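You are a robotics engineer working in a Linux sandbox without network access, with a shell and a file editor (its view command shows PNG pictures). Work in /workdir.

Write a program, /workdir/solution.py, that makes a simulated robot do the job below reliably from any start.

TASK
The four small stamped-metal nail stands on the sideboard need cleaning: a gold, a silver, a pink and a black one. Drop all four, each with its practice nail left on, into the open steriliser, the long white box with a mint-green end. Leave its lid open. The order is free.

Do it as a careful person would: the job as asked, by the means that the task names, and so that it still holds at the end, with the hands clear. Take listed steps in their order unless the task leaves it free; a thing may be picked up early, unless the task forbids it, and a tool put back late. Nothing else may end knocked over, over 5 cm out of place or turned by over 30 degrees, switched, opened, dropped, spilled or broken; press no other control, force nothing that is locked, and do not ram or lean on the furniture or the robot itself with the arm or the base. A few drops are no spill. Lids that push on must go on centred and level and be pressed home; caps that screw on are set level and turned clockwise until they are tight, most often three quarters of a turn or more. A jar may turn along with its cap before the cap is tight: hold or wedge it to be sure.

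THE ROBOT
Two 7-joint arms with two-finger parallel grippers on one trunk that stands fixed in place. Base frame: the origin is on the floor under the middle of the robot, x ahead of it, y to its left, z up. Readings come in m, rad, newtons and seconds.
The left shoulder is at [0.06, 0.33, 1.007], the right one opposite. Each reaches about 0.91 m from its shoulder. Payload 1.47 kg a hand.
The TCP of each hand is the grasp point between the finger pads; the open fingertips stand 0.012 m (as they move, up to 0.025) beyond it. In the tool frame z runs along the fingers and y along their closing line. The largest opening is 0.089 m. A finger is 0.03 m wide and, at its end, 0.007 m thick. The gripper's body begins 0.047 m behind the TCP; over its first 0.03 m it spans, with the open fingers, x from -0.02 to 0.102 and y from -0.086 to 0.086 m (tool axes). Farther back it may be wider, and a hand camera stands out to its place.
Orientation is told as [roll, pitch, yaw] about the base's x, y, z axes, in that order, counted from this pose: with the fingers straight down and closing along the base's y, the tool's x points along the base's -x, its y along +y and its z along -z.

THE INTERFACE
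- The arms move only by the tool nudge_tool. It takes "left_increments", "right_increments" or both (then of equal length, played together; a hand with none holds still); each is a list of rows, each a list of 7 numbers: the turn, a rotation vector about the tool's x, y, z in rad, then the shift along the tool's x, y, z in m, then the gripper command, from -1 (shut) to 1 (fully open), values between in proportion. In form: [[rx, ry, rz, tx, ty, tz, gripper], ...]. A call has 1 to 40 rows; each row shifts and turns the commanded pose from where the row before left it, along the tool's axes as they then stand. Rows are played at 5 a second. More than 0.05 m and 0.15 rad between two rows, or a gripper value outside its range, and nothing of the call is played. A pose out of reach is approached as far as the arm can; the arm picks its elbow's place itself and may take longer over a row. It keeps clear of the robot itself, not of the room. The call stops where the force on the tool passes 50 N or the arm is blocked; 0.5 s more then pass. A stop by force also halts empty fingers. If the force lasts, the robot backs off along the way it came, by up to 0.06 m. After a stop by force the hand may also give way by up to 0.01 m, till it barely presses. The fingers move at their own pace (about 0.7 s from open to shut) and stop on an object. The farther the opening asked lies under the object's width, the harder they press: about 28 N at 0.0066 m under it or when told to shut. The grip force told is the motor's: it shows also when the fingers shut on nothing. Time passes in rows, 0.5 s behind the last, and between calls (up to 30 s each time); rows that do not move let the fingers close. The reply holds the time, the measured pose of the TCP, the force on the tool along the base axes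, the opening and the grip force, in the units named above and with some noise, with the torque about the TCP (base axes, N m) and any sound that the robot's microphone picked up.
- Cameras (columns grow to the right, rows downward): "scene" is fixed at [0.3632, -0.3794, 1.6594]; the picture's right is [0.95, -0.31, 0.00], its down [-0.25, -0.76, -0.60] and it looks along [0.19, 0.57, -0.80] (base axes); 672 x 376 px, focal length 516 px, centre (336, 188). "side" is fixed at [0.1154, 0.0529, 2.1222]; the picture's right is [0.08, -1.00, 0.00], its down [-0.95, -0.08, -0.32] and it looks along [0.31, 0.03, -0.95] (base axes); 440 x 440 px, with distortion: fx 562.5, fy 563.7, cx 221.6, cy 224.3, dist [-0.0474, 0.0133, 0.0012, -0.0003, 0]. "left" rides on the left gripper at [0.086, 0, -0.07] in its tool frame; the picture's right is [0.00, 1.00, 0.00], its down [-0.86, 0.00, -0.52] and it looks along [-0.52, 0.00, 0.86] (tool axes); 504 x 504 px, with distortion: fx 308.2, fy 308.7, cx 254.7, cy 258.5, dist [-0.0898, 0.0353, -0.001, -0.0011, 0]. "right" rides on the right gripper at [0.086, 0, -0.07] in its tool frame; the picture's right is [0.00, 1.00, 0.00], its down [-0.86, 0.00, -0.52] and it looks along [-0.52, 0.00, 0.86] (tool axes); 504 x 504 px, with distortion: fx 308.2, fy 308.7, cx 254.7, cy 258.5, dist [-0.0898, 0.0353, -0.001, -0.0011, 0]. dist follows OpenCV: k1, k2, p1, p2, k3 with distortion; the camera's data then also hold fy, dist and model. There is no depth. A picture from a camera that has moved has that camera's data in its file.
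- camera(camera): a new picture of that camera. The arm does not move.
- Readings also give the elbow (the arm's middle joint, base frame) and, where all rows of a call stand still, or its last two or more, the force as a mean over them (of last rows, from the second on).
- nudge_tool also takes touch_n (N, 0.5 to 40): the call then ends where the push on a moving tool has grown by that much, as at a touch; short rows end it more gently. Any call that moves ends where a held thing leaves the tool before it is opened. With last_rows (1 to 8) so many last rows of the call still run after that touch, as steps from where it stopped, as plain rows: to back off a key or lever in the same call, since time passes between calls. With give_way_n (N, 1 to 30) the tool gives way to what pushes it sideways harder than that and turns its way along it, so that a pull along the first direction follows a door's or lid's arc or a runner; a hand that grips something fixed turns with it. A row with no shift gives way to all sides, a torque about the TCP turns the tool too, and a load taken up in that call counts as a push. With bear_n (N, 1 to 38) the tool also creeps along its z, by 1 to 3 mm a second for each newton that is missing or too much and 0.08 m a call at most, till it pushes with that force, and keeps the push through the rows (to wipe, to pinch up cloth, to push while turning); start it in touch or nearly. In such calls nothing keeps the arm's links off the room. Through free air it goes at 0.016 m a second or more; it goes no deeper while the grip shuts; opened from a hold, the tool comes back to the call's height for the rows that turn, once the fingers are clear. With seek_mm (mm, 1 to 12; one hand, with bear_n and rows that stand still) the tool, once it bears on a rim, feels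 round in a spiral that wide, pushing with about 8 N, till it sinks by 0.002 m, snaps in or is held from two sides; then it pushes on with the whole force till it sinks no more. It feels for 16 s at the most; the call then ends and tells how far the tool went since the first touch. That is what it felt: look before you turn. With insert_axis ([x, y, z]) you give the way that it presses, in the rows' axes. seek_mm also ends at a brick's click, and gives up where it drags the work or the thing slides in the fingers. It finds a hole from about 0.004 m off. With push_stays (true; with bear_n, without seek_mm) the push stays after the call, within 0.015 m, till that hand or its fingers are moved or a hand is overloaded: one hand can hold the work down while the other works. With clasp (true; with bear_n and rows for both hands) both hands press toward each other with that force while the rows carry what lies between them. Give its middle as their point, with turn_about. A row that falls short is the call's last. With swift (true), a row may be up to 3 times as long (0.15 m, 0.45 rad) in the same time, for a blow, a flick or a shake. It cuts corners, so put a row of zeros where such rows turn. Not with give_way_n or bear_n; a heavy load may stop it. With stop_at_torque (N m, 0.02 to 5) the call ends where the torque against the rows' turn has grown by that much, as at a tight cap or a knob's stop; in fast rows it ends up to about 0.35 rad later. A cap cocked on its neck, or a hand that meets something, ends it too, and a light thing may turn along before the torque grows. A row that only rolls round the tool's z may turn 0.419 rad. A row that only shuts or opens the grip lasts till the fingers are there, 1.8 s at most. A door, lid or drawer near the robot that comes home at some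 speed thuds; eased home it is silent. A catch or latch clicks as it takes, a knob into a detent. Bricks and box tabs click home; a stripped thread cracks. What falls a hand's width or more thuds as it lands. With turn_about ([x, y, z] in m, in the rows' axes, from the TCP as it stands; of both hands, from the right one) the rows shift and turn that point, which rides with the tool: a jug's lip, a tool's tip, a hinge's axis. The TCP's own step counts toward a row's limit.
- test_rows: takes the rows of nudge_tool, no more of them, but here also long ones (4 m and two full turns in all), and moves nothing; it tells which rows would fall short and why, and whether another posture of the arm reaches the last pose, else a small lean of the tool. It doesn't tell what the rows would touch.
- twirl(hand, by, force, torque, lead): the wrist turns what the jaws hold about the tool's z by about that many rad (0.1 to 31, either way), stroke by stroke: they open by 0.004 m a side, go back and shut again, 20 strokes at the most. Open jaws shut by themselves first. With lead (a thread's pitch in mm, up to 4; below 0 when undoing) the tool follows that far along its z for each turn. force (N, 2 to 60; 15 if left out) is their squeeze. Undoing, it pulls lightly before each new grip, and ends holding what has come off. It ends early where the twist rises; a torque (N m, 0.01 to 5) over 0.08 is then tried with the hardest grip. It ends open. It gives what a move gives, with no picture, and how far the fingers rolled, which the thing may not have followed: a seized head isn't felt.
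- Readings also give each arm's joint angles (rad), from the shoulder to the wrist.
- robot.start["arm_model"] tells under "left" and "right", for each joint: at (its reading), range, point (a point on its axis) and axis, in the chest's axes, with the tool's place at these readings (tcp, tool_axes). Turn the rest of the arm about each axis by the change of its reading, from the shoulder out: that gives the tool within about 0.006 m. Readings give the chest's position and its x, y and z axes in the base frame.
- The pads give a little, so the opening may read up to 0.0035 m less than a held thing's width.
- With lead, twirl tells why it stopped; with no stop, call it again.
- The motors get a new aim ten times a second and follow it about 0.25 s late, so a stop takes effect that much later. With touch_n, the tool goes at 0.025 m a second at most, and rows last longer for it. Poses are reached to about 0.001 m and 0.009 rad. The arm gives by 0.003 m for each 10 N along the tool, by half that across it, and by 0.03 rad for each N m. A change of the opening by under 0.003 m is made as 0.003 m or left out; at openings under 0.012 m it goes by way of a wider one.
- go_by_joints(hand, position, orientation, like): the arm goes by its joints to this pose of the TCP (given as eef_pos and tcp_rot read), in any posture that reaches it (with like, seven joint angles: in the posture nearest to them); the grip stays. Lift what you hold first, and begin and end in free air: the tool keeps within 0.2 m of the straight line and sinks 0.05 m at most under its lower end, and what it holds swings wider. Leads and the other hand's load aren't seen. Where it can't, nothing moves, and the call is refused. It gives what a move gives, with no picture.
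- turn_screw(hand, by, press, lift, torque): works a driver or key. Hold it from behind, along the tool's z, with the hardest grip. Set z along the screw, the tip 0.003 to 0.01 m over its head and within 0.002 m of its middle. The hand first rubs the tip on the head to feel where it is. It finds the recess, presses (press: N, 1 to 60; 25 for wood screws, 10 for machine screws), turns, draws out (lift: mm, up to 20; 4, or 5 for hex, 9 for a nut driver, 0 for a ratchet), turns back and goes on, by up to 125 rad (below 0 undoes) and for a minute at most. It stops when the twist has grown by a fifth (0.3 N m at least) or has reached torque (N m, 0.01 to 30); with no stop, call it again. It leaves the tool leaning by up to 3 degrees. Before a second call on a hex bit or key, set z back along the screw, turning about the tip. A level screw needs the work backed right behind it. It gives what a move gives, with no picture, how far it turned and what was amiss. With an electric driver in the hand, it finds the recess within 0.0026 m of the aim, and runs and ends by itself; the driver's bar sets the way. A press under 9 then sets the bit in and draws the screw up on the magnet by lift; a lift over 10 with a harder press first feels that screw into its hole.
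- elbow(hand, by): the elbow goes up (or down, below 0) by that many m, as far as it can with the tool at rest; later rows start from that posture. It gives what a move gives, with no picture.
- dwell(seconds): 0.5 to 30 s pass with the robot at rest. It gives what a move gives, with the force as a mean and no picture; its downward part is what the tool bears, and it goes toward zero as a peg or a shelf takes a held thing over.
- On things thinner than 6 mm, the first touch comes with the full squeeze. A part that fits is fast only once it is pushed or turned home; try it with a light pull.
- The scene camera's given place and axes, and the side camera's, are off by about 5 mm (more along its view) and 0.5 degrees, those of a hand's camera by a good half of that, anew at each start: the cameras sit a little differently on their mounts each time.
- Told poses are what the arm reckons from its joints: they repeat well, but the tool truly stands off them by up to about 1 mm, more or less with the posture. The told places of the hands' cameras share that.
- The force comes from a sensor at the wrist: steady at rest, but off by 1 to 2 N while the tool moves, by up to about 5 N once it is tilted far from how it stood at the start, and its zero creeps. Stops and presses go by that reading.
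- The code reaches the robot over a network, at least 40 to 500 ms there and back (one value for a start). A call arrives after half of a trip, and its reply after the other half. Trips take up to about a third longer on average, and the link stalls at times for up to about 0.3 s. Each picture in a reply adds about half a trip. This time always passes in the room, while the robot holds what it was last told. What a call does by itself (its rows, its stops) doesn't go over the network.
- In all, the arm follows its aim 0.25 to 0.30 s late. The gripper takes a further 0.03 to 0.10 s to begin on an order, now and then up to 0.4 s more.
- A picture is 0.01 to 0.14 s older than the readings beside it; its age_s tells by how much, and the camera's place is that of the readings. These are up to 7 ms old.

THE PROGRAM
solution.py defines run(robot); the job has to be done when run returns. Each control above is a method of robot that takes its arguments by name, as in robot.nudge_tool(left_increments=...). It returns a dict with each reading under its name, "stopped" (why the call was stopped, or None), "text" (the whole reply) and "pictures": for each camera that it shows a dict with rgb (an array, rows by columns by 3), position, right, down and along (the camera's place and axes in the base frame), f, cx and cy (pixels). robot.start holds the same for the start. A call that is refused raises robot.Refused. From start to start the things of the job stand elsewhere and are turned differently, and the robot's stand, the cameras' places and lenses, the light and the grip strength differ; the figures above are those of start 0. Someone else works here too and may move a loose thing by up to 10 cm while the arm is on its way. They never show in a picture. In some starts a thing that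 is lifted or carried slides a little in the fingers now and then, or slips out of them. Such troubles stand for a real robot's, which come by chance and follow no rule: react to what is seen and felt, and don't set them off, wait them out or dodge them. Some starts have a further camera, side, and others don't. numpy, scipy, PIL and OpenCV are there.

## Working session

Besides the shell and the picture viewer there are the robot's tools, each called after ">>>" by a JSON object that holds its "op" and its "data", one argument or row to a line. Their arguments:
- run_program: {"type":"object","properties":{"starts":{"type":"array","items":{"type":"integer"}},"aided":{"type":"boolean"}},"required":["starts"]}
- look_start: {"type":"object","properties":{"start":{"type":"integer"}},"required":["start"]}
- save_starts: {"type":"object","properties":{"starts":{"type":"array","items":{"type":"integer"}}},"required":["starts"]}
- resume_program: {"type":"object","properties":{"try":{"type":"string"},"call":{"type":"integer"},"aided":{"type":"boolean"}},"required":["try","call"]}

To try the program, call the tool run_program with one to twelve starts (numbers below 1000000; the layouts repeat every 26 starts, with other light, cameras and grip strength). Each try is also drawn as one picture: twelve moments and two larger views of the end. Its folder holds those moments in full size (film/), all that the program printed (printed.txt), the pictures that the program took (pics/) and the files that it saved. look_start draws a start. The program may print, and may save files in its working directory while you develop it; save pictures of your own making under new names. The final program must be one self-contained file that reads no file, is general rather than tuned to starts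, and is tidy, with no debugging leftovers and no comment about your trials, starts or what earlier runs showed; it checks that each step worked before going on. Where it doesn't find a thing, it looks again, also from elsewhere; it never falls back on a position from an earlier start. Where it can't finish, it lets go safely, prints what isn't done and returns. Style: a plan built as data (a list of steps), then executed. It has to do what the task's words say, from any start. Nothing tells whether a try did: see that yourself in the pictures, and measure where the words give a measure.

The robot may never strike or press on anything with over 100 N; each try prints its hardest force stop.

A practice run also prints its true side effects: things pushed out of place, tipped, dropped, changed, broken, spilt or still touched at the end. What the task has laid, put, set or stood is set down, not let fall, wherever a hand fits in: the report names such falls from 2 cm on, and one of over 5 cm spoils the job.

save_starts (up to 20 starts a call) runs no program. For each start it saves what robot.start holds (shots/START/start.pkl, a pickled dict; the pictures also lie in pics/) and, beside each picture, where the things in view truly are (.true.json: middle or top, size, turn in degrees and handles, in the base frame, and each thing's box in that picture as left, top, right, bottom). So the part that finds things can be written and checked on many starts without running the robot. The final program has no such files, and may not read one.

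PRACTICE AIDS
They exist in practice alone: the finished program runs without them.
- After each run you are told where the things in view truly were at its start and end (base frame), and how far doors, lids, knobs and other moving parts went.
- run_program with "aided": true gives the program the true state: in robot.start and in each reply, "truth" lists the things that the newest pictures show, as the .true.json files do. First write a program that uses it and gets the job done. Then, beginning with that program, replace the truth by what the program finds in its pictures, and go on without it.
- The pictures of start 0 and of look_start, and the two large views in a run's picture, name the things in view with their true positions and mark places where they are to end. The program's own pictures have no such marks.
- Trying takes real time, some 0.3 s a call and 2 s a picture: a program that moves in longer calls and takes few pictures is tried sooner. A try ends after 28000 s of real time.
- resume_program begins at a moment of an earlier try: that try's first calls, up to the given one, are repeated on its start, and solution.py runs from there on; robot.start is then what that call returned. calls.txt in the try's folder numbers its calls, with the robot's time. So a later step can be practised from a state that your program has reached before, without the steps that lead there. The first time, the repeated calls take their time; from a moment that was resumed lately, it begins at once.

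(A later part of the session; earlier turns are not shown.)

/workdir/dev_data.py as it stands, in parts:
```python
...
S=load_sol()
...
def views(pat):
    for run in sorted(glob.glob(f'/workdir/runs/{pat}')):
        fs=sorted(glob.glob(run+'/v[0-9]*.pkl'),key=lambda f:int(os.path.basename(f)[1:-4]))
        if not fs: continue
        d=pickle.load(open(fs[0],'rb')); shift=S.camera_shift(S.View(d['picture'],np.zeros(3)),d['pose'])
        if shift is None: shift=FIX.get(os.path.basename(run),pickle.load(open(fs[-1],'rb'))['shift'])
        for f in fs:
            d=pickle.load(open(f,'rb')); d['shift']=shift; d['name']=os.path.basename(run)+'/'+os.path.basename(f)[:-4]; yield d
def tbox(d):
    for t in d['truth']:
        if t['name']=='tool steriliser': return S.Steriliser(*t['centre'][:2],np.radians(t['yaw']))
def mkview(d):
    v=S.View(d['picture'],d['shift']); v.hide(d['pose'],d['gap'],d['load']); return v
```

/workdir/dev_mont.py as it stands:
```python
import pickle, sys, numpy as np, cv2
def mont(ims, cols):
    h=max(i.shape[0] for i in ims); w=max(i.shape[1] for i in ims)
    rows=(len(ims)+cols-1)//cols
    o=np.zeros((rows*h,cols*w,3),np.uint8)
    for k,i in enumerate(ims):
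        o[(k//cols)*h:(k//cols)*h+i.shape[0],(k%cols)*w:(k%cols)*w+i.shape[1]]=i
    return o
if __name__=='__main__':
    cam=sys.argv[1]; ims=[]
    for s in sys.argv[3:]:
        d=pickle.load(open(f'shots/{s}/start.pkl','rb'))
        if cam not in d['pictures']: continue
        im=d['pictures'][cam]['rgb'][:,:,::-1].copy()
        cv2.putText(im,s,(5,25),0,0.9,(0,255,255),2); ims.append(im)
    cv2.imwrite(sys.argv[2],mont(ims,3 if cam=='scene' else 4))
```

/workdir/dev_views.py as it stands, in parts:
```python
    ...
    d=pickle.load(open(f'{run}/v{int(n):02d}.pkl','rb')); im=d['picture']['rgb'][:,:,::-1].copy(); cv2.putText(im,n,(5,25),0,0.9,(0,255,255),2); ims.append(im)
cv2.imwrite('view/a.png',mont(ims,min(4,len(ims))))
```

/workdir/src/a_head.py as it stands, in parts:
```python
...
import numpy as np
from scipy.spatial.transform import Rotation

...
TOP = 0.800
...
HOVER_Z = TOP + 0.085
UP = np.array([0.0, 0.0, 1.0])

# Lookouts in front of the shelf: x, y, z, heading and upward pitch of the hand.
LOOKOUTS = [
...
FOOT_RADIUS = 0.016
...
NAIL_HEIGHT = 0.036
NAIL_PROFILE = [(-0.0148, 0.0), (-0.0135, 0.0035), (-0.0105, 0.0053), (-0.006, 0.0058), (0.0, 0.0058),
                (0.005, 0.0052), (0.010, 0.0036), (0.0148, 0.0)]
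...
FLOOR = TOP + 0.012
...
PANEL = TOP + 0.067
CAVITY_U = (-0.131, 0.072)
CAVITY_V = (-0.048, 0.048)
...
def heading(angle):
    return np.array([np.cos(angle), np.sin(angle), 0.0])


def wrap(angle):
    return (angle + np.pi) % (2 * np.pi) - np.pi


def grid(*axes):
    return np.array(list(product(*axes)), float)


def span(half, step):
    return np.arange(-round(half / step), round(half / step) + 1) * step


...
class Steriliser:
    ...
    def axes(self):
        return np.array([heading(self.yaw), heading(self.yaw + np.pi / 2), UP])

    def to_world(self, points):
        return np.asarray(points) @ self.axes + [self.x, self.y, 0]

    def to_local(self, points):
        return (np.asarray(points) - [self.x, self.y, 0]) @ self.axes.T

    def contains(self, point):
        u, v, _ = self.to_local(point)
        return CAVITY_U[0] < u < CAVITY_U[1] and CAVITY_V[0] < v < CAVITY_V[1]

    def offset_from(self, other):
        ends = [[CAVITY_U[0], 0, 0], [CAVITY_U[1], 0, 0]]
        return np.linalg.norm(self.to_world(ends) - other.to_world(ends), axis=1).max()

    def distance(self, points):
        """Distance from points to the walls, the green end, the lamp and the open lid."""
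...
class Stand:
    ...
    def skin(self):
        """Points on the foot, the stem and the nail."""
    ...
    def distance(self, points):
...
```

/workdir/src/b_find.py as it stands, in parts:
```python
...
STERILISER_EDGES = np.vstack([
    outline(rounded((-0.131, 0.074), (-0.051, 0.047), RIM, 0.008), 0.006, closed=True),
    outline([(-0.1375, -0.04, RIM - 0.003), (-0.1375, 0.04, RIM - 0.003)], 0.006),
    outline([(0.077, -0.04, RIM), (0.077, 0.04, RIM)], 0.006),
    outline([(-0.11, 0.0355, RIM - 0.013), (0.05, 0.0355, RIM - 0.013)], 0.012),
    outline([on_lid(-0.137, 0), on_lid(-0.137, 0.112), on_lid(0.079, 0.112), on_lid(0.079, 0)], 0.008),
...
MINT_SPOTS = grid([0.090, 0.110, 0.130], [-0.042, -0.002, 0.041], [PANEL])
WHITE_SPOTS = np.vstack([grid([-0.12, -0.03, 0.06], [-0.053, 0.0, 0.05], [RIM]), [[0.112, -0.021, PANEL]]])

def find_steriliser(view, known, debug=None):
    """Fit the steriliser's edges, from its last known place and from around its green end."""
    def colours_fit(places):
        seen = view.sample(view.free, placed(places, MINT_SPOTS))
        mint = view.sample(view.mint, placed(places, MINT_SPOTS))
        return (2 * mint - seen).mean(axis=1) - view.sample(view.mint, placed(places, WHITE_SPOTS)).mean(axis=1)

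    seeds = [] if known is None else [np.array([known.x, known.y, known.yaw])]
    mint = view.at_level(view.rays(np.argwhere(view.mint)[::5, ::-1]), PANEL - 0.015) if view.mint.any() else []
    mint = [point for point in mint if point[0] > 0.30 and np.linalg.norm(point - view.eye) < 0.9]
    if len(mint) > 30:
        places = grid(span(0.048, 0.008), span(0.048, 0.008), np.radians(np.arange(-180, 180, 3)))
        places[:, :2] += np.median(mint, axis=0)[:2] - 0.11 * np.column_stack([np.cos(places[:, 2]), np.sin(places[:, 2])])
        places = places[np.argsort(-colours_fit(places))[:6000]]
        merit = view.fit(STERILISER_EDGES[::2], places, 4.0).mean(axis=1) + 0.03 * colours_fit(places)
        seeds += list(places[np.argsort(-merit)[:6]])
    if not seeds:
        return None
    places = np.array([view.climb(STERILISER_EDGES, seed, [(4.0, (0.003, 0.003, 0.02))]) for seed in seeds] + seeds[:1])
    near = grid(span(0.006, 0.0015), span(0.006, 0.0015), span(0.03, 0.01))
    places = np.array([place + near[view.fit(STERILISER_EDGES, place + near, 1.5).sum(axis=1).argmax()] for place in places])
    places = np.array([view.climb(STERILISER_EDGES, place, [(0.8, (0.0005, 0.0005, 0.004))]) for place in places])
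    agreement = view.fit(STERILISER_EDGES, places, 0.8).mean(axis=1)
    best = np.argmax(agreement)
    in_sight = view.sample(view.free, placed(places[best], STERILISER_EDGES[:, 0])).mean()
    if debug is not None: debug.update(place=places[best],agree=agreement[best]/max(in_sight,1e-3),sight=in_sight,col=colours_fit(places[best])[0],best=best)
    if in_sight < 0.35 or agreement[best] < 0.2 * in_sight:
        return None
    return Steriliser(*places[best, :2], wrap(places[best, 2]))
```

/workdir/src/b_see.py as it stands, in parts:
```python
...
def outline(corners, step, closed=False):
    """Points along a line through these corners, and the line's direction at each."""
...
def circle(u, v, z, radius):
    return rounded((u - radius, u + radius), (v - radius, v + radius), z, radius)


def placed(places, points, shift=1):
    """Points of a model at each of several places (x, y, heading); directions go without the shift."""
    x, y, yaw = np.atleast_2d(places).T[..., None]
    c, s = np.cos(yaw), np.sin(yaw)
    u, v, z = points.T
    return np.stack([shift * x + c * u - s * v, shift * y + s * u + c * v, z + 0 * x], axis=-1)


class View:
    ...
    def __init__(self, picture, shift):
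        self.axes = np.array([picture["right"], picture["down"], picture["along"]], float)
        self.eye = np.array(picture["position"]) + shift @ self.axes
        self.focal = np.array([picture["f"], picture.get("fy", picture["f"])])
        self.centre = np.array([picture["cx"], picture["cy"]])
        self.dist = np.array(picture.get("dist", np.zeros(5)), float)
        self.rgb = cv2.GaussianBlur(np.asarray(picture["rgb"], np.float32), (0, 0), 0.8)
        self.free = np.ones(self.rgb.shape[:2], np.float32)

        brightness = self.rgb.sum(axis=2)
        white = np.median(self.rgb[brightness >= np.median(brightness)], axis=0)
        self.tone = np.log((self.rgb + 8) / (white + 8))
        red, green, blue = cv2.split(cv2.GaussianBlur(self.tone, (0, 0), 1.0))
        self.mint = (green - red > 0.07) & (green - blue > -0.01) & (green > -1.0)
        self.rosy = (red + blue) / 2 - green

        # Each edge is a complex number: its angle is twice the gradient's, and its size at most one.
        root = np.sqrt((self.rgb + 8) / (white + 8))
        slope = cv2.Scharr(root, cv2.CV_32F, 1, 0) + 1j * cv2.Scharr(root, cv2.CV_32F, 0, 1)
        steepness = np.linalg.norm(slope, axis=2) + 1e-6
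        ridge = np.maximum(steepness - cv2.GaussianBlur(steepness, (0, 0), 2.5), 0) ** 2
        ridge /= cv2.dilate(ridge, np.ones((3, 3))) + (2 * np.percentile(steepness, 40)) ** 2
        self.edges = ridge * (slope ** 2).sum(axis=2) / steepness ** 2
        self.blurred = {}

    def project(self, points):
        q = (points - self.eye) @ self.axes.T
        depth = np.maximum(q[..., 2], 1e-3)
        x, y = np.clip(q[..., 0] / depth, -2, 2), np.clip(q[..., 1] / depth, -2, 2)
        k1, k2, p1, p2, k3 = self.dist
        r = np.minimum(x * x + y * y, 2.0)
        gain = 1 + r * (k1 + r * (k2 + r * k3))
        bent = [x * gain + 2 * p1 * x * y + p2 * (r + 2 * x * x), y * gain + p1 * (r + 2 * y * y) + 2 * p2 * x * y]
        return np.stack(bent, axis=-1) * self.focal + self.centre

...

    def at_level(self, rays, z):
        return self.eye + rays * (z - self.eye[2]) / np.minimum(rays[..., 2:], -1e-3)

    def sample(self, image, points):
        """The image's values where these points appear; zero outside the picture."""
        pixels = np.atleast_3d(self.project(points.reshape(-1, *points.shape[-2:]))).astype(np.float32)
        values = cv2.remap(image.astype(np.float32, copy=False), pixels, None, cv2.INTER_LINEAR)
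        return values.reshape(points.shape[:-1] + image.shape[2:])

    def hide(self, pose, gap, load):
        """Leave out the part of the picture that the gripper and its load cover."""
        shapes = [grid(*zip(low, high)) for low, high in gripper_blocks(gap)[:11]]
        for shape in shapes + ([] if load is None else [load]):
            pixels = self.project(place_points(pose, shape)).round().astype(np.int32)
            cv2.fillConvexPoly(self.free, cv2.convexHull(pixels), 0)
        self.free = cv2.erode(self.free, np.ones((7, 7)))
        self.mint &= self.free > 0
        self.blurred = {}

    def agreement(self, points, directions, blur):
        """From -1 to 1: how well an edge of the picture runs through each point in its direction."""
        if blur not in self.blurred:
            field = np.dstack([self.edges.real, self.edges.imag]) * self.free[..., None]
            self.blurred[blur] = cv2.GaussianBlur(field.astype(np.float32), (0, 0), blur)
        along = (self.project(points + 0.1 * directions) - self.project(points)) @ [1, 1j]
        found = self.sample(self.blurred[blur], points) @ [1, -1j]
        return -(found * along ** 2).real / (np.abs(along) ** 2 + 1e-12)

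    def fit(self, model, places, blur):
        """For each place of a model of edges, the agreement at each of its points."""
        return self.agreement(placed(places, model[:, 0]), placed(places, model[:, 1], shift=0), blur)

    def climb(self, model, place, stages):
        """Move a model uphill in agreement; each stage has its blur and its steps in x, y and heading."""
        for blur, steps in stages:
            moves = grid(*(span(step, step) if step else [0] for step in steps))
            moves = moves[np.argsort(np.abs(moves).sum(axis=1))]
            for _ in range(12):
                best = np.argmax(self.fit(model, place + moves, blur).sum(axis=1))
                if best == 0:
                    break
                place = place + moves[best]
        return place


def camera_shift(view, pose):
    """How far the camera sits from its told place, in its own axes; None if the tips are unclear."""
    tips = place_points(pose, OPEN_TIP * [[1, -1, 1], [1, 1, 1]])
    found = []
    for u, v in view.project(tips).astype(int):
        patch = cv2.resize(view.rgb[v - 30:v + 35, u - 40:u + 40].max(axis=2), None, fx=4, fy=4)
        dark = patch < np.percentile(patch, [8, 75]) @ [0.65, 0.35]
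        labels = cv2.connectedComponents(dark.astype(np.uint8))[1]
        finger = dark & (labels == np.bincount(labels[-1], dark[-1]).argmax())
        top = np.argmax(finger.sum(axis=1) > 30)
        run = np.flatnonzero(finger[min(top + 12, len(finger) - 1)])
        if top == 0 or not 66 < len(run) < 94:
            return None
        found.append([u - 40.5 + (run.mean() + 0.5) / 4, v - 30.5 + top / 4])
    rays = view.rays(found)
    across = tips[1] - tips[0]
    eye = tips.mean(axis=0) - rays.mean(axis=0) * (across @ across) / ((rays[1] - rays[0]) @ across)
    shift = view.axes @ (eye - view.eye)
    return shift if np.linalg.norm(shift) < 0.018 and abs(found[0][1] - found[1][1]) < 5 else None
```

```bash
cd /workdir; python - <<'E'
s=open('src/b_see.py').read()
s=s.replace('''        self.rosy = (red + blue) / 2 - green
''','''        self.nail = np.exp(-(((red + blue) / 2 - green - 0.085) / 0.04) ** 2) * (green > -0.9)
''')
s=s.replace('''        self.mint &= self.free > 0
''','''        self.mint &= self.free > 0
        self.nail *= self.free
''')
s=s.replace('''    def at_level(self, rays, z):
        return self.eye + rays * (z - self.eye[2]) / np.minimum(rays[..., 2:], -1e-3)
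''','''    def at_level(self, mask, z):
        """Where the pixels of a mask lie over the sideboard if they are at this height."""
        if not mask.any():
            return np.zeros((0, 2))
        rays = self.rays(np.argwhere(mask)[:, ::-1])
        spots = self.eye[:2] + rays[:, :2] * (z - self.eye[2]) / np.minimum(rays[:, 2:], -1e-3)
        return spots[((spots > WORK_AREA[0]) & (spots < WORK_AREA[1])).all(axis=1)]
''')
s=s.replace('''    def agreement(self''','''    def in_sight(self, points, box):
        """Which points are in the picture and hidden neither by the gripper nor by the steriliser."""
        sight = self.eye - points
        line = points + np.arange(0.008, 0.15, 0.004)[:, None, None] * sight / np.linalg.norm(sight, axis=1)[:, None]
        return (self.sample(self.free, points) > 0.5) & (box.distance(line).min(axis=0) > 0)

    def agreement(self''')
s=s.replace("q = (points - self.eye) @ self.axes.T","q = ((points - self.eye) @ self.axes.T).astype(np.float32)")
s=s.replace("self.dist = np.array(picture.get(\"dist\", np.zeros(5)), float)","self.dist = np.array(picture.get(\"dist\", np.zeros(5)), np.float32)")
open('src/b_see.py','w').write(s)
s=open('src/a_head.py').read()
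s=s.replace("UP = np.array([0.0, 0.0, 1.0])\n","UP = np.array([0.0, 0.0, 1.0])\nWORK_AREA = ((0.26, -0.45), (0.95, 0.55))\n")
open('src/a_head.py','w').write(s)
s=open('src/b_find.py').read()
s=s[:s.index("def find_steriliser")]+'''def find_steriliser(view, known, debug=None):
    """Fit the steriliser's edges, from its last known place and from around its green end."""
    seeds = [] if known is None else [np.array([known.x, known.y, known.yaw])]
    mint = view.at_level(view.mint, PANEL - 0.015)
    if len(mint) > 150:
        places = grid(span(0.048, 0.008), span(0.048, 0.008), np.radians(np.arange(-180, 180, 3)))
        places[:, :2] += np.median(mint, axis=0) - placed(places * [0, 0, 1], MINT_SPOTS).mean(axis=1)[:, :2]
        greenness = view.sample(2 * view.mint - view.free, placed(places, MINT_SPOTS)).mean(axis=1)
        greenness -= view.sample(view.mint, placed(places, WHITE_SPOTS)).mean(axis=1)
        likely = np.argsort(-greenness)[:5000]
        merit = view.fit(STERILISER_EDGES[::3], places[likely], 4.0).mean(axis=1) + 0.03 * greenness[likely]
        rough = np.array([view.climb(STERILISER_EDGES, place, 4.0, (0.003, 0.003, 0.02))
                          for place in places[likely[np.argsort(-merit)[:6]]]])
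        seeds.append(view.best(STERILISER_EDGES, rough, 4.0))
    if not seeds:
        return None
    near = grid(span(0.0075, 0.0015), span(0.0075, 0.0015), span(0.03, 0.01))
    place = view.best(STERILISER_EDGES[::2], np.vstack([seed + near for seed in seeds]), 1.5)
    place = view.climb(STERILISER_EDGES, place, 1.0, (0.0005, 0.0005, 0.004))
    agreement = view.fit(STERILISER_EDGES, place, 1.0).mean()
    in_sight = view.sample(view.free, placed(place, STERILISER_EDGES[:, 0])).mean()
    if debug is not None: debug.update(place=place,agree=agreement/max(in_sight,1e-3),sight=in_sight,col=agreement,best=0)
    return Steriliser(*place[:2], wrap(place[2])) if agreement > max(0.085, 0.17 * in_sight) else None


FOOT_EDGES = outline(circle(0, 0, 0.002, FOOT_RADIUS), 0.003, closed=True)
FOOT_SPOTS = outline(circle(0, 0, 0.006, 0.012), 0.002, closed=True)[:, 0]
NAIL_EDGES = outline([(along, side * half, NAIL_HEIGHT) for side in (1, -1) for along, half in NAIL_PROFILE[::side]], 0.002)
NAIL_SPOTS = grid([-0.011, -0.008, -0.005, 0.005, 0.008, 0.011], [-0.002, 0, 0.002], [NAIL_HEIGHT])
BESIDE_NAIL = grid(span(0.012, 0.004), [-0.010, 0.010], [NAIL_HEIGHT])


def colour_of(view, points):
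    """The colour of the metal at these points, leaving out those that a nail covers."""
    tones = view.sample(view.tone, points)[view.sample(view.nail, points) < 0.7]
    if len(tones) < 4:
        return None
    red, green, blue = np.median(tones, axis=0)
    if green < -0.85 and max(abs(red - green), abs(blue - green)) < 0.16:
        return "black"
    if blue - green < -0.22:
        return "gold"
    return "pink" if red - green > 0.15 else "silver"


def peaks(places, scores, least, apart):
    """The best places that lie apart from each other."""
    found = []
    for index in np.argsort(-scores)[:2000]:
        if scores[index] > least and all(np.hypot(*(places[index] - other)[:2]) > apart for other in found):
            found.append(places[index])
    return found[:12]


def upright_stands(view, box, level, debug=None):
    """Stands at this level: a round foot with a nail over its middle."""
    nails = cv2.dilate((view.nail > 0.6).astype(np.uint8), np.ones((7, 7)))
    cells = np.unique(np.round(view.at_level(nails, level + NAIL_HEIGHT) / 0.002), axis=0) * 0.002
    places = np.column_stack([cells, np.zeros(len(cells))])
    places = places[box.contains(places) == (level == FLOOR)]
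    if not len(places):
        return
    lift = level * UP
    foot_edges, nail_edges = (model + [lift, 0 * lift] for model in (FOOT_EDGES, NAIL_EDGES))
    for place in peaks(places, view.fit(foot_edges, places, 1.5).mean(axis=1), 0.08, 0.012):
        place = view.climb(foot_edges, place, 1.0, (0.0004, 0.0004, 0))
        seen = view.in_sight(placed(place, foot_edges[:, 0])[0], box)
        roundness = view.fit(foot_edges, place, 1.0)[0, seen].sum() / max(seen.sum(), 0.75 * len(seen))
        turns = place + grid(span(0.0015, 0.0015), span(0.0015, 0.0015), np.radians(np.arange(0, 360, 5)))
        on_nail, beside = (view.sample(view.nail, placed(turns, spots + lift)).mean(axis=1)
                           for spots in (NAIL_SPOTS, BESIDE_NAIL))
        best = np.argmax(on_nail - beside + view.fit(nail_edges, turns, 1.0).mean(axis=1))
        metal = placed(place, FOOT_SPOTS + lift)[0]
        colour = colour_of(view, metal[view.in_sight(metal, box)]) if seen.mean() > 0.5 else None
        if debug is not None: debug.append((colour,place,level,turns[best,2],roundness,on_nail[best],beside[best],seen.mean()))
        if colour and roundness > 0.16 and on_nail[best] - beside[best] > 0.3:
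            yield Stand(colour, np.array([*place[:2], level]), UP, turns[best, 2], roundness + on_nail[best] - beside[best])


def find_stands(view, box):
    """The clearest stand of each colour."""
    stands = [stand for level in (TOP, FLOOR) for stand in upright_stands(view, box, level)]
    return {stand.colour: stand for stand in sorted(stands, key=lambda stand: stand.score)}
'''
open('src/b_find.py','w').write(s)
s=open('src/b_see.py').read()
old=s[s.index("    def climb("):s.index("def camera_shift")]
new='''    def best(self, model, places, blur):
        return places[self.fit(model, places, blur).sum(axis=1).argmax()]

    def climb(self, model, place, blur, steps):
        """Move a model uphill in agreement, by these steps in x, y and heading."""
        moves = grid(*([0, -step, step] if step else [0] for step in steps))
        for _ in range(12):
            place, before = self.best(model, place + moves, blur), place
            if np.array_equal(place, before):
                break
        return place


'''
s=s.replace(old,new)
old=s[s.index("    def sample("):s.index("    def hide")]
new='''    def sample(self, image, points):
        """The image's values where these points appear; zero outside the picture."""
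        pixels = self.project(points).astype(np.float32)
        values = [map_coordinates(layer, [pixels[..., 1], pixels[..., 0]], np.float32, order=1) for layer in np.atleast_3d(image.astype(np.float32, copy=False)).transpose(2, 0, 1)]
        return values[0] if image.ndim == 2 else np.stack(values, axis=-1)

'''
s=s.replace(old,new)
open('src/b_see.py','w').write(s)
s=open('src/a_head.py').read()
s=s.replace("from scipy.spatial","from scipy.ndimage import map_coordinates\nfrom scipy.spatial")
s=s.replace('''    def contains(self, point):
        u, v, _ = self.to_local(point)
        return CAVITY_U[0] < u < CAVITY_U[1] and CAVITY_V[0] < v < CAVITY_V[1]

    def offset_from(self, other):
        ends = [[CAVITY_U[0], 0, 0], [CAVITY_U[1], 0, 0]]
        return np.linalg.norm(self.to_world(ends) - other.to_world(ends), axis=1).max()
''','''    def contains(self, points):
        u, v, _ = self.to_local(points).T
        return (CAVITY_U[0] < u) & (u < CAVITY_U[1]) & (CAVITY_V[0] < v) & (v < CAVITY_V[1])
''')
open('src/a_head.py','w').write(s)
E
cat > dev_st.py <<'E'
import sys,time
from dev_data import *
from multiprocessing import Pool
cv2.setNumThreads(1)
def one(a):
    d,b=a; v=mkview(d); dbg=[]; t=time.time()
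    for lv in (S.TOP,S.FLOOR): list(S.upright_stands(v,b,lv,dbg))
    t=time.time()-t; out=[]
    T={t['name'].split()[0]:t for t in d['truth'] if t['name'].endswith('nail stand') and t['foot_top_z'][0]<0.82}
    hit=set()
    for col,p,lv,a,rd,on,be,seen in dbg:
        near=min(T,key=lambda k:np.hypot(*(p[:2]-T[k]['centre'][:2])),default=None)
        e=p[:2]-T[near]['centre'][:2] if near else np.array([1,1]); real=np.hypot(*e)<0.008
        ea=(np.degrees(a)-T[near]['yaw']+90)%180-90 if real else 0
        if real: hit.add(near)
        out.append((d['name'],'real' if real else 'false',near if real else None,col,e*1000,ea,rd,on,be,seen,lv))
    for k in T:
        c=np.array([*T[k]['centre'][:2],T[k]['foot_top_z'][0]])
        if k not in hit:
            s=v.in_sight(c+S.FOOT_EDGES[:,0],b).mean(); n=v.in_sight(c+S.NAIL_SPOTS*[0.3,1,1],b).mean()
            if s>0.6 and n>0.6: out.append((d['name'],'missed',k,None,np.zeros(2),0,0,0,0,s,c[2]))
    return out,t
jobs=[];b=None
for d in views(sys.argv[1]):
    b=tbox(d) or b; jobs.append((d,b))
res=Pool(2).map(one,jobs); print('time',np.mean([r[1] for r in res])); R=[x for r in res for x in r[0]]
pickle.dump(R,open('/tmp/R.pkl','wb'))
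def show(r): print(r[0],r[1],r[2],r[3],r[4].round(1),f"ang {r[5]:.0f} round {r[6]:.2f} on {r[7]:.2f} beside {r[8]:.2f} seen {r[9]:.2f} z {r[10]:.3f}")
real=[r for r in R if r[1]=='real' and r[9]>0.6]
for c in S.COLOURS:
    for lv in (S.TOP,S.FLOOR):
        X=np.array([[*r[4],r[5],r[6],r[7]-r[8]] for r in real if r[2]==c and r[10]==lv]); print(c,lv,len(X),'err mean',X[:,:3].mean(0).round(1),'sd',X[:,:3].std(0).round(1),'max',np.abs(X[:,:3]).max(0).round(1),'round/nail min',X[:,3:].min(0).round(2),'med',np.median(X[:,3:],0).round(2))
for r in R:
    if r[1]=='missed' or (r[1]=='real' and r[9]>0.6 and (r[2]!=r[3] or abs(r[5])>20 or r[6]<0.16 or r[7]-r[8]<0.3)) or (r[1]=='false' and r[6]>0.12 and r[7]-r[8]>0.2 and r[9]>0.5): show(r)
E
export OMP_NUM_THREADS=1 OPENBLAS_NUM_THREADS=1; time python dev_st.py '00[67]*'; time python dev_box.py '00[67]*' moved
```

```text
time 0.037474300550377884
gold 0.8 32 err mean [-0.9 -0.7  0. ] sd [1.4 1.6 0. ] max [3.6 3.6 0. ] round/nail min [0.29 0.77] med [0.34 0.92]
gold 0.812 67 err mean [-1.  -0.5  0.2] sd [0.7 1.  1.6] max [2.2 3.4 5. ] round/nail min [0.24 0.42] med [0.3  0.96]
pink 0.8 52 err mean [-1.  -0.8  1.1] sd [1.5 1.7 2.5] max [ 3.6  5.2 10. ] round/nail min [0.2 0.6] med [0.27 0.9 ]
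pink 0.812 49 err mean [-0.9 -0.6 -1.4] sd [0.9 1.2 2. ] max [2.2 3.4 5. ] round/nail min [0.07 0.85] med [0.22 0.94]
silver 0.8 68 err mean [-0.9 -1.5 -0.1] sd [1.3 2.3 3.3] max [ 3.2  7.6 25. ] round/nail min [0.16 0.44] med [0.24 0.93]
silver 0.812 30 err mean [-0.8 -0.4  0.7] sd [1.  1.2 3.7] max [ 2.2  3.4 13. ] round/nail min [0.12 0.9 ] med [0.25 0.94]
black 0.8 69 err mean [-0.8 -2.2 -0.1] sd [1.2 1.4 0.6] max [3.6 6.8 5. ] round/nail min [0.3  0.81] med [0.37 0.94]
black 0.812 16 err mean [-1.6 -1.   0.5] sd [0.9 1.2 1.7] max [3.2 3.6 3. ] round/nail min [0.28 0.89] med [0.33 0.97]
006_start0/v21 real silver silver [-0.4  0.4] ang 0 round 0.15 on 0.97 beside 0.07 seen 1.00 z 0.812
007_start15/v12 real pink pink [-1.6 -0.2] ang -2 round 0.15 on 0.97 beside 0.02 seen 1.00 z 0.812
007_start15/v13 missed pink None [0. 0.] ang 0 round 0.00 on 0.00 beside 0.00 seen 0.61 z 0.812
007_start15/v17 false None silver [11.4 -2.2] ang 0 round 0.13 on 0.45 beside 0.02 seen 1.00 z 0.812
007_start15/v18 real pink pink [ 1.6 -0.6] ang -2 round 0.16 on 0.98 beside 0.02 seen 0.79 z 0.812
007_start18/v04 real silver silver [-0.4 -7.2] ang -25 round 0.25 on 0.50 beside 0.01 seen 1.00 z 0.800
007_start18/v17 real silver silver [-0.4 -2.2] ang -2 round 0.12 on 0.98 beside 0.03 seen 1.00 z 0.812
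007_start18/v21 real silver silver [ 1.2 -3.4] ang -2 round 0.16 on 0.98 beside 0.06 seen 1.00 z 0.812
007_start18/v22 real silver silver [ 1.2 -3.4] ang -2 round 0.13 on 0.98 beside 0.04 seen 1.00 z 0.812
007_start18/v22 false None silver [-4.   8.2] ang 0 round 0.13 on 0.47 beside 0.01 seen 1.00 z 0.812
007_start18/v23 real silver silver [ 0.8 -3.4] ang -2 round 0.13 on 0.98 beside 0.04 seen 1.00 z 0.812
007_start19/v15 real pink pink [ 2. -2.] ang 2 round 0.07 on 0.92 beside 0.01 seen 0.64 z 0.812
007_start19/v20 real pink pink [ 0.  -1.2] ang -3 round 0.09 on 0.96 beside 0.01 seen 0.61 z 0.812
007_start19/v22 real black pink [-1.6 -0.6] ang -2 round 0.28 on 0.96 beside 0.05 seen 1.00 z 0.812
007_start19/v23 real black pink [-1.6 -0.6] ang -2 round 0.28 on 0.93 beside 0.04 seen 1.00 z 0.812
007_start5/v23 false None silver [ 9.8 -2.6] ang 0 round 0.12 on 0.48 beside 0.02 seen 1.00 z 0.812
184 accepted 110 mean [ 1.07 -1.45  0.33] sd [3.2  1.81 0.43] time 1.13
006_start0/v01 True  [-1.6 -1.   0.6] agree 0.25 sight 0.94 col 0.24 seed 0
006_start0/v02 True  [-1.8 -1.2  0.7] agree 0.25 sight 0.94 col 0.24 seed 0
006_start0/v05 True  [ 0.5 -1.5  1.1] agree 0.27 sight 0.55 col 0.15 seed 0
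006_start0/v16 False WRONG [-54.5 -39.7   0.8] agree 0.03 sight 0.65 col 0.02 seed 0
006_start0/v20 True  [ 0.6 -1.7  1.1] agree 0.27 sight 0.55 col 0.15 seed 0
006_start0/v21 True  [-0.5  0.2  0.3] agree 0.26 sight 0.74 col 0.20 seed 0
007_start11/v01 True  [ 0.6 -2.3  0.5] agree 0.27 sight 0.95 col 0.25 seed 0
007_start11/v08 False WRONG [  2.6 -85.7  -3. ] agree 0.14 sight 0.35 col 0.05 seed 0
007_start11/v10 True  [-0.  -1.2  0.8] agree 0.26 sight 0.58 col 0.15 seed 0
007_start11/v15 True  [-0.3 -1.4  0.9] agree 0.27 sight 0.55 col 0.14 seed 0
007_start11/v20 True  [ 0.2 -1.3  0.9] agree 0.27 sight 0.56 col 0.15 seed 0
007_start11/v21 False WRONG [-19.1  62.   -1.7] agree 0.06 sight 0.42 col 0.02 seed 0
007_start15/v03 False WRONG [  6.9 -29.5  -1.5] agree 0.15 sight 0.31 col 0.05 seed 0
007_start15/v05 True  [ 1.1 -2.   0.2] agree 0.25 sight 0.55 col 0.14 seed 0
007_start15/v10 True  [ 1.  -2.3  0.2] agree 0.26 sight 0.55 col 0.14 seed 0
007_start15/v15 True  [ 0.6 -2.4  0.2] agree 0.27 sight 0.54 col 0.15 seed 0
007_start15/v16 True  [-0.8  0.2 -1.3] agree 0.26 sight 0.58 col 0.15 seed 0
007_start15/v20 True  [ 0.9 -2.1  0.2] agree 0.26 sight 0.55 col 0.14 seed 0
007_start18/v01 True WRONG [-5.5  4.6 -0.2] agree 0.21 sight 1.00 col 0.21 seed 0
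007_start18/v02 True WRONG [-6.2  5.5  0.4] agree 0.25 sight 0.60 col 0.15 seed 0
007_start18/v05 True  [-0.1 -4.1  0.6] agree 0.27 sight 0.51 col 0.14 seed 0
007_start18/v06 True  [ 0.8 -1.7 -0.1] agree 0.26 sight 0.56 col 0.14 seed 0
007_start18/v20 True  [ 0.2 -4.3  0.4] agree 0.26 sight 0.53 col 0.14 seed 0
007_start19/v01 True  [ 4.3 -2.3  0.3] agree 0.24 sight 1.00 col 0.24 seed 0
007_start19/v02 True  [ 4.1 -2.1  0.3] agree 0.25 sight 0.82 col 0.21 seed 0
007_start19/v03 False WRONG [-0.9  4.3 -2.1] agree 0.20 sight 0.34 col 0.07 seed 0
007_start19/v04 False WRONG [269.3   6.8 167.2] agree 0.06 sight 0.35 col 0.02 seed 0
007_start19/v06 True  [ 1.4  0.5 -0.2] agree 0.25 sight 0.65 col 0.16 seed 0
007_start19/v12 True  [3.6 0.5 0.1] agree 0.27 sight 0.51 col 0.13 seed 0
007_start19/v13 False WRONG [  95.7 -147.4   90.5] agree 0.07 sight 0.56 col 0.04 seed 0
007_start19/v14 False WRONG [  51.2 -153.3   90.3] agree 0.06 sight 0.39 col 0.02 seed 0
007_start19/v16 False WRONG [ 46.2 -18.1  -0.3] agree 0.12 sight 0.32 col 0.04 seed 0
007_start19/v17 True  [3.3 0.9 0.4] agree 0.27 sight 0.52 col 0.14 seed 0
007_start19/v21 True WRONG [ 8.3 -2.6  0.3] agree 0.29 sight 0.46 col 0.13 seed 0
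007_start19/v22 True WRONG [ 4.1 -4.7  0.4] agree 0.24 sight 0.50 col 0.12 seed 0
007_start2/v02 False WRONG [  1.4 -70.1  -0.8] agree 0.16 sight 0.81 col 0.13 seed 0
007_start2/v03 False WRONG [  85.7 -142.9   62.6] agree 0.08 sight 0.48 col 0.04 seed 0
007_start2/v04 False WRONG [ 177.2 -175.9   92.5] agree 0.08 sight 0.42 col 0.03 seed 0
007_start2/v08 False WRONG [  8.3 -70.2   7.4] agree 0.16 sight 0.35 col 0.05 seed 0
007_start2/v16 True  [-2.2 -0.5  0.2] agree 0.26 sight 0.43 col 0.11 seed 0
007_start2/v21 True WRONG [-27.3  -2.    0.2] agree 0.29 sight 0.32 col 0.09 seed 0
007_start4/v03 False WRONG [ 154.5 -146.9  100. ] agree 0.08 sight 0.66 col 0.05 seed 0
007_start4/v04 False WRONG [ 196.1 -164.8   90.9] agree 0.06 sight 0.43 col 0.03 seed 0
007_start4/v08 True  [ 1.2 -4.4  1.5] agree 0.23 sight 0.40 col 0.09 seed 0
007_start4/v21 False WRONG [26.  54.1  2.2] agree 0.00 sight 0.30 col 0.00 seed 0
007_start5/v01 True WRONG [ 2.9 -6.   1.1] agree 0.27 sight 1.00 col 0.27 seed 0
007_start5/v02 True WRONG [ 2.3 -6.4  1.5] agree 0.26 sight 0.59 col 0.15 seed 0
007_start5/v05 True  [ 2.  -4.2  1. ] agree 0.25 sight 0.58 col 0.14 seed 0
007_start5/v10 True  [ 1.7 -3.9  1.1] agree 0.25 sight 0.57 col 0.14 seed 0
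007_start5/v15 True  [ 1.5 -3.6  1.1] agree 0.25 sight 0.57 col 0.14 seed 0
007_start5/v20 True  [ 1.6 -3.6  1.1] agree 0.25 sight 0.57 col 0.14 seed 0
real	0m9.013s
user	0m15.850s
sys	0m0.705s

real	0m33.002s
user	0m58.716s
sys	0m5.019s
```

```bash
cd /workdir; cat > dev_show.py <<'E'
import sys
from dev_data import *
from dev_mont import mont
ims=[]
for name in sys.argv[1:]:
    run,n=name.split('/'); last=None
    for d in views(run):
        if d['name'].endswith(n): break
    v=mkview(d); im=cv2.resize(d['picture']['rgb'][:,:,::-1],None,fx=1.25,fy=1.25,interpolation=cv2.INTER_CUBIC)
    def dots(P,c):
        for p in v.project(P): cv2.circle(im,tuple(((p+0.5)*1.25*16-8).astype(int)),13,c,-1,cv2.LINE_AA,4)
    b=tbox(d) or (S.Steriliser(*d['box']) if d['box'] else None)
    f=S.find_steriliser(v,b)
    if f: dots(f.to_world(S.STERILISER_EDGES[:,0]),(0,0,255))
    if f or b:
        for c,s in S.find_stands(v,f or b).items():
            dots(s.skin()[list(range(12))+list(range(72,len(s.skin())))],(255,0,0)); p=v.project(s.foot)*1.25; cv2.putText(im,f'{c[:2]}{s.score:.2f}',(int(p[0])-20,int(p[1])-30),0,0.45,(0,120,0))
    cv2.putText(im,d['name'],(5,20),0,0.6,(0,255,255),2); ims.append(im)
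cv2.imwrite('view/a.png',mont(ims,min(3,len(ims))))
E
python dev_show.py 007_start18/v04 007_start19/v22 007_start2/v21 007_start2/v02 007_start19/v20 007_start18/v22
```

```text
(no output)
```

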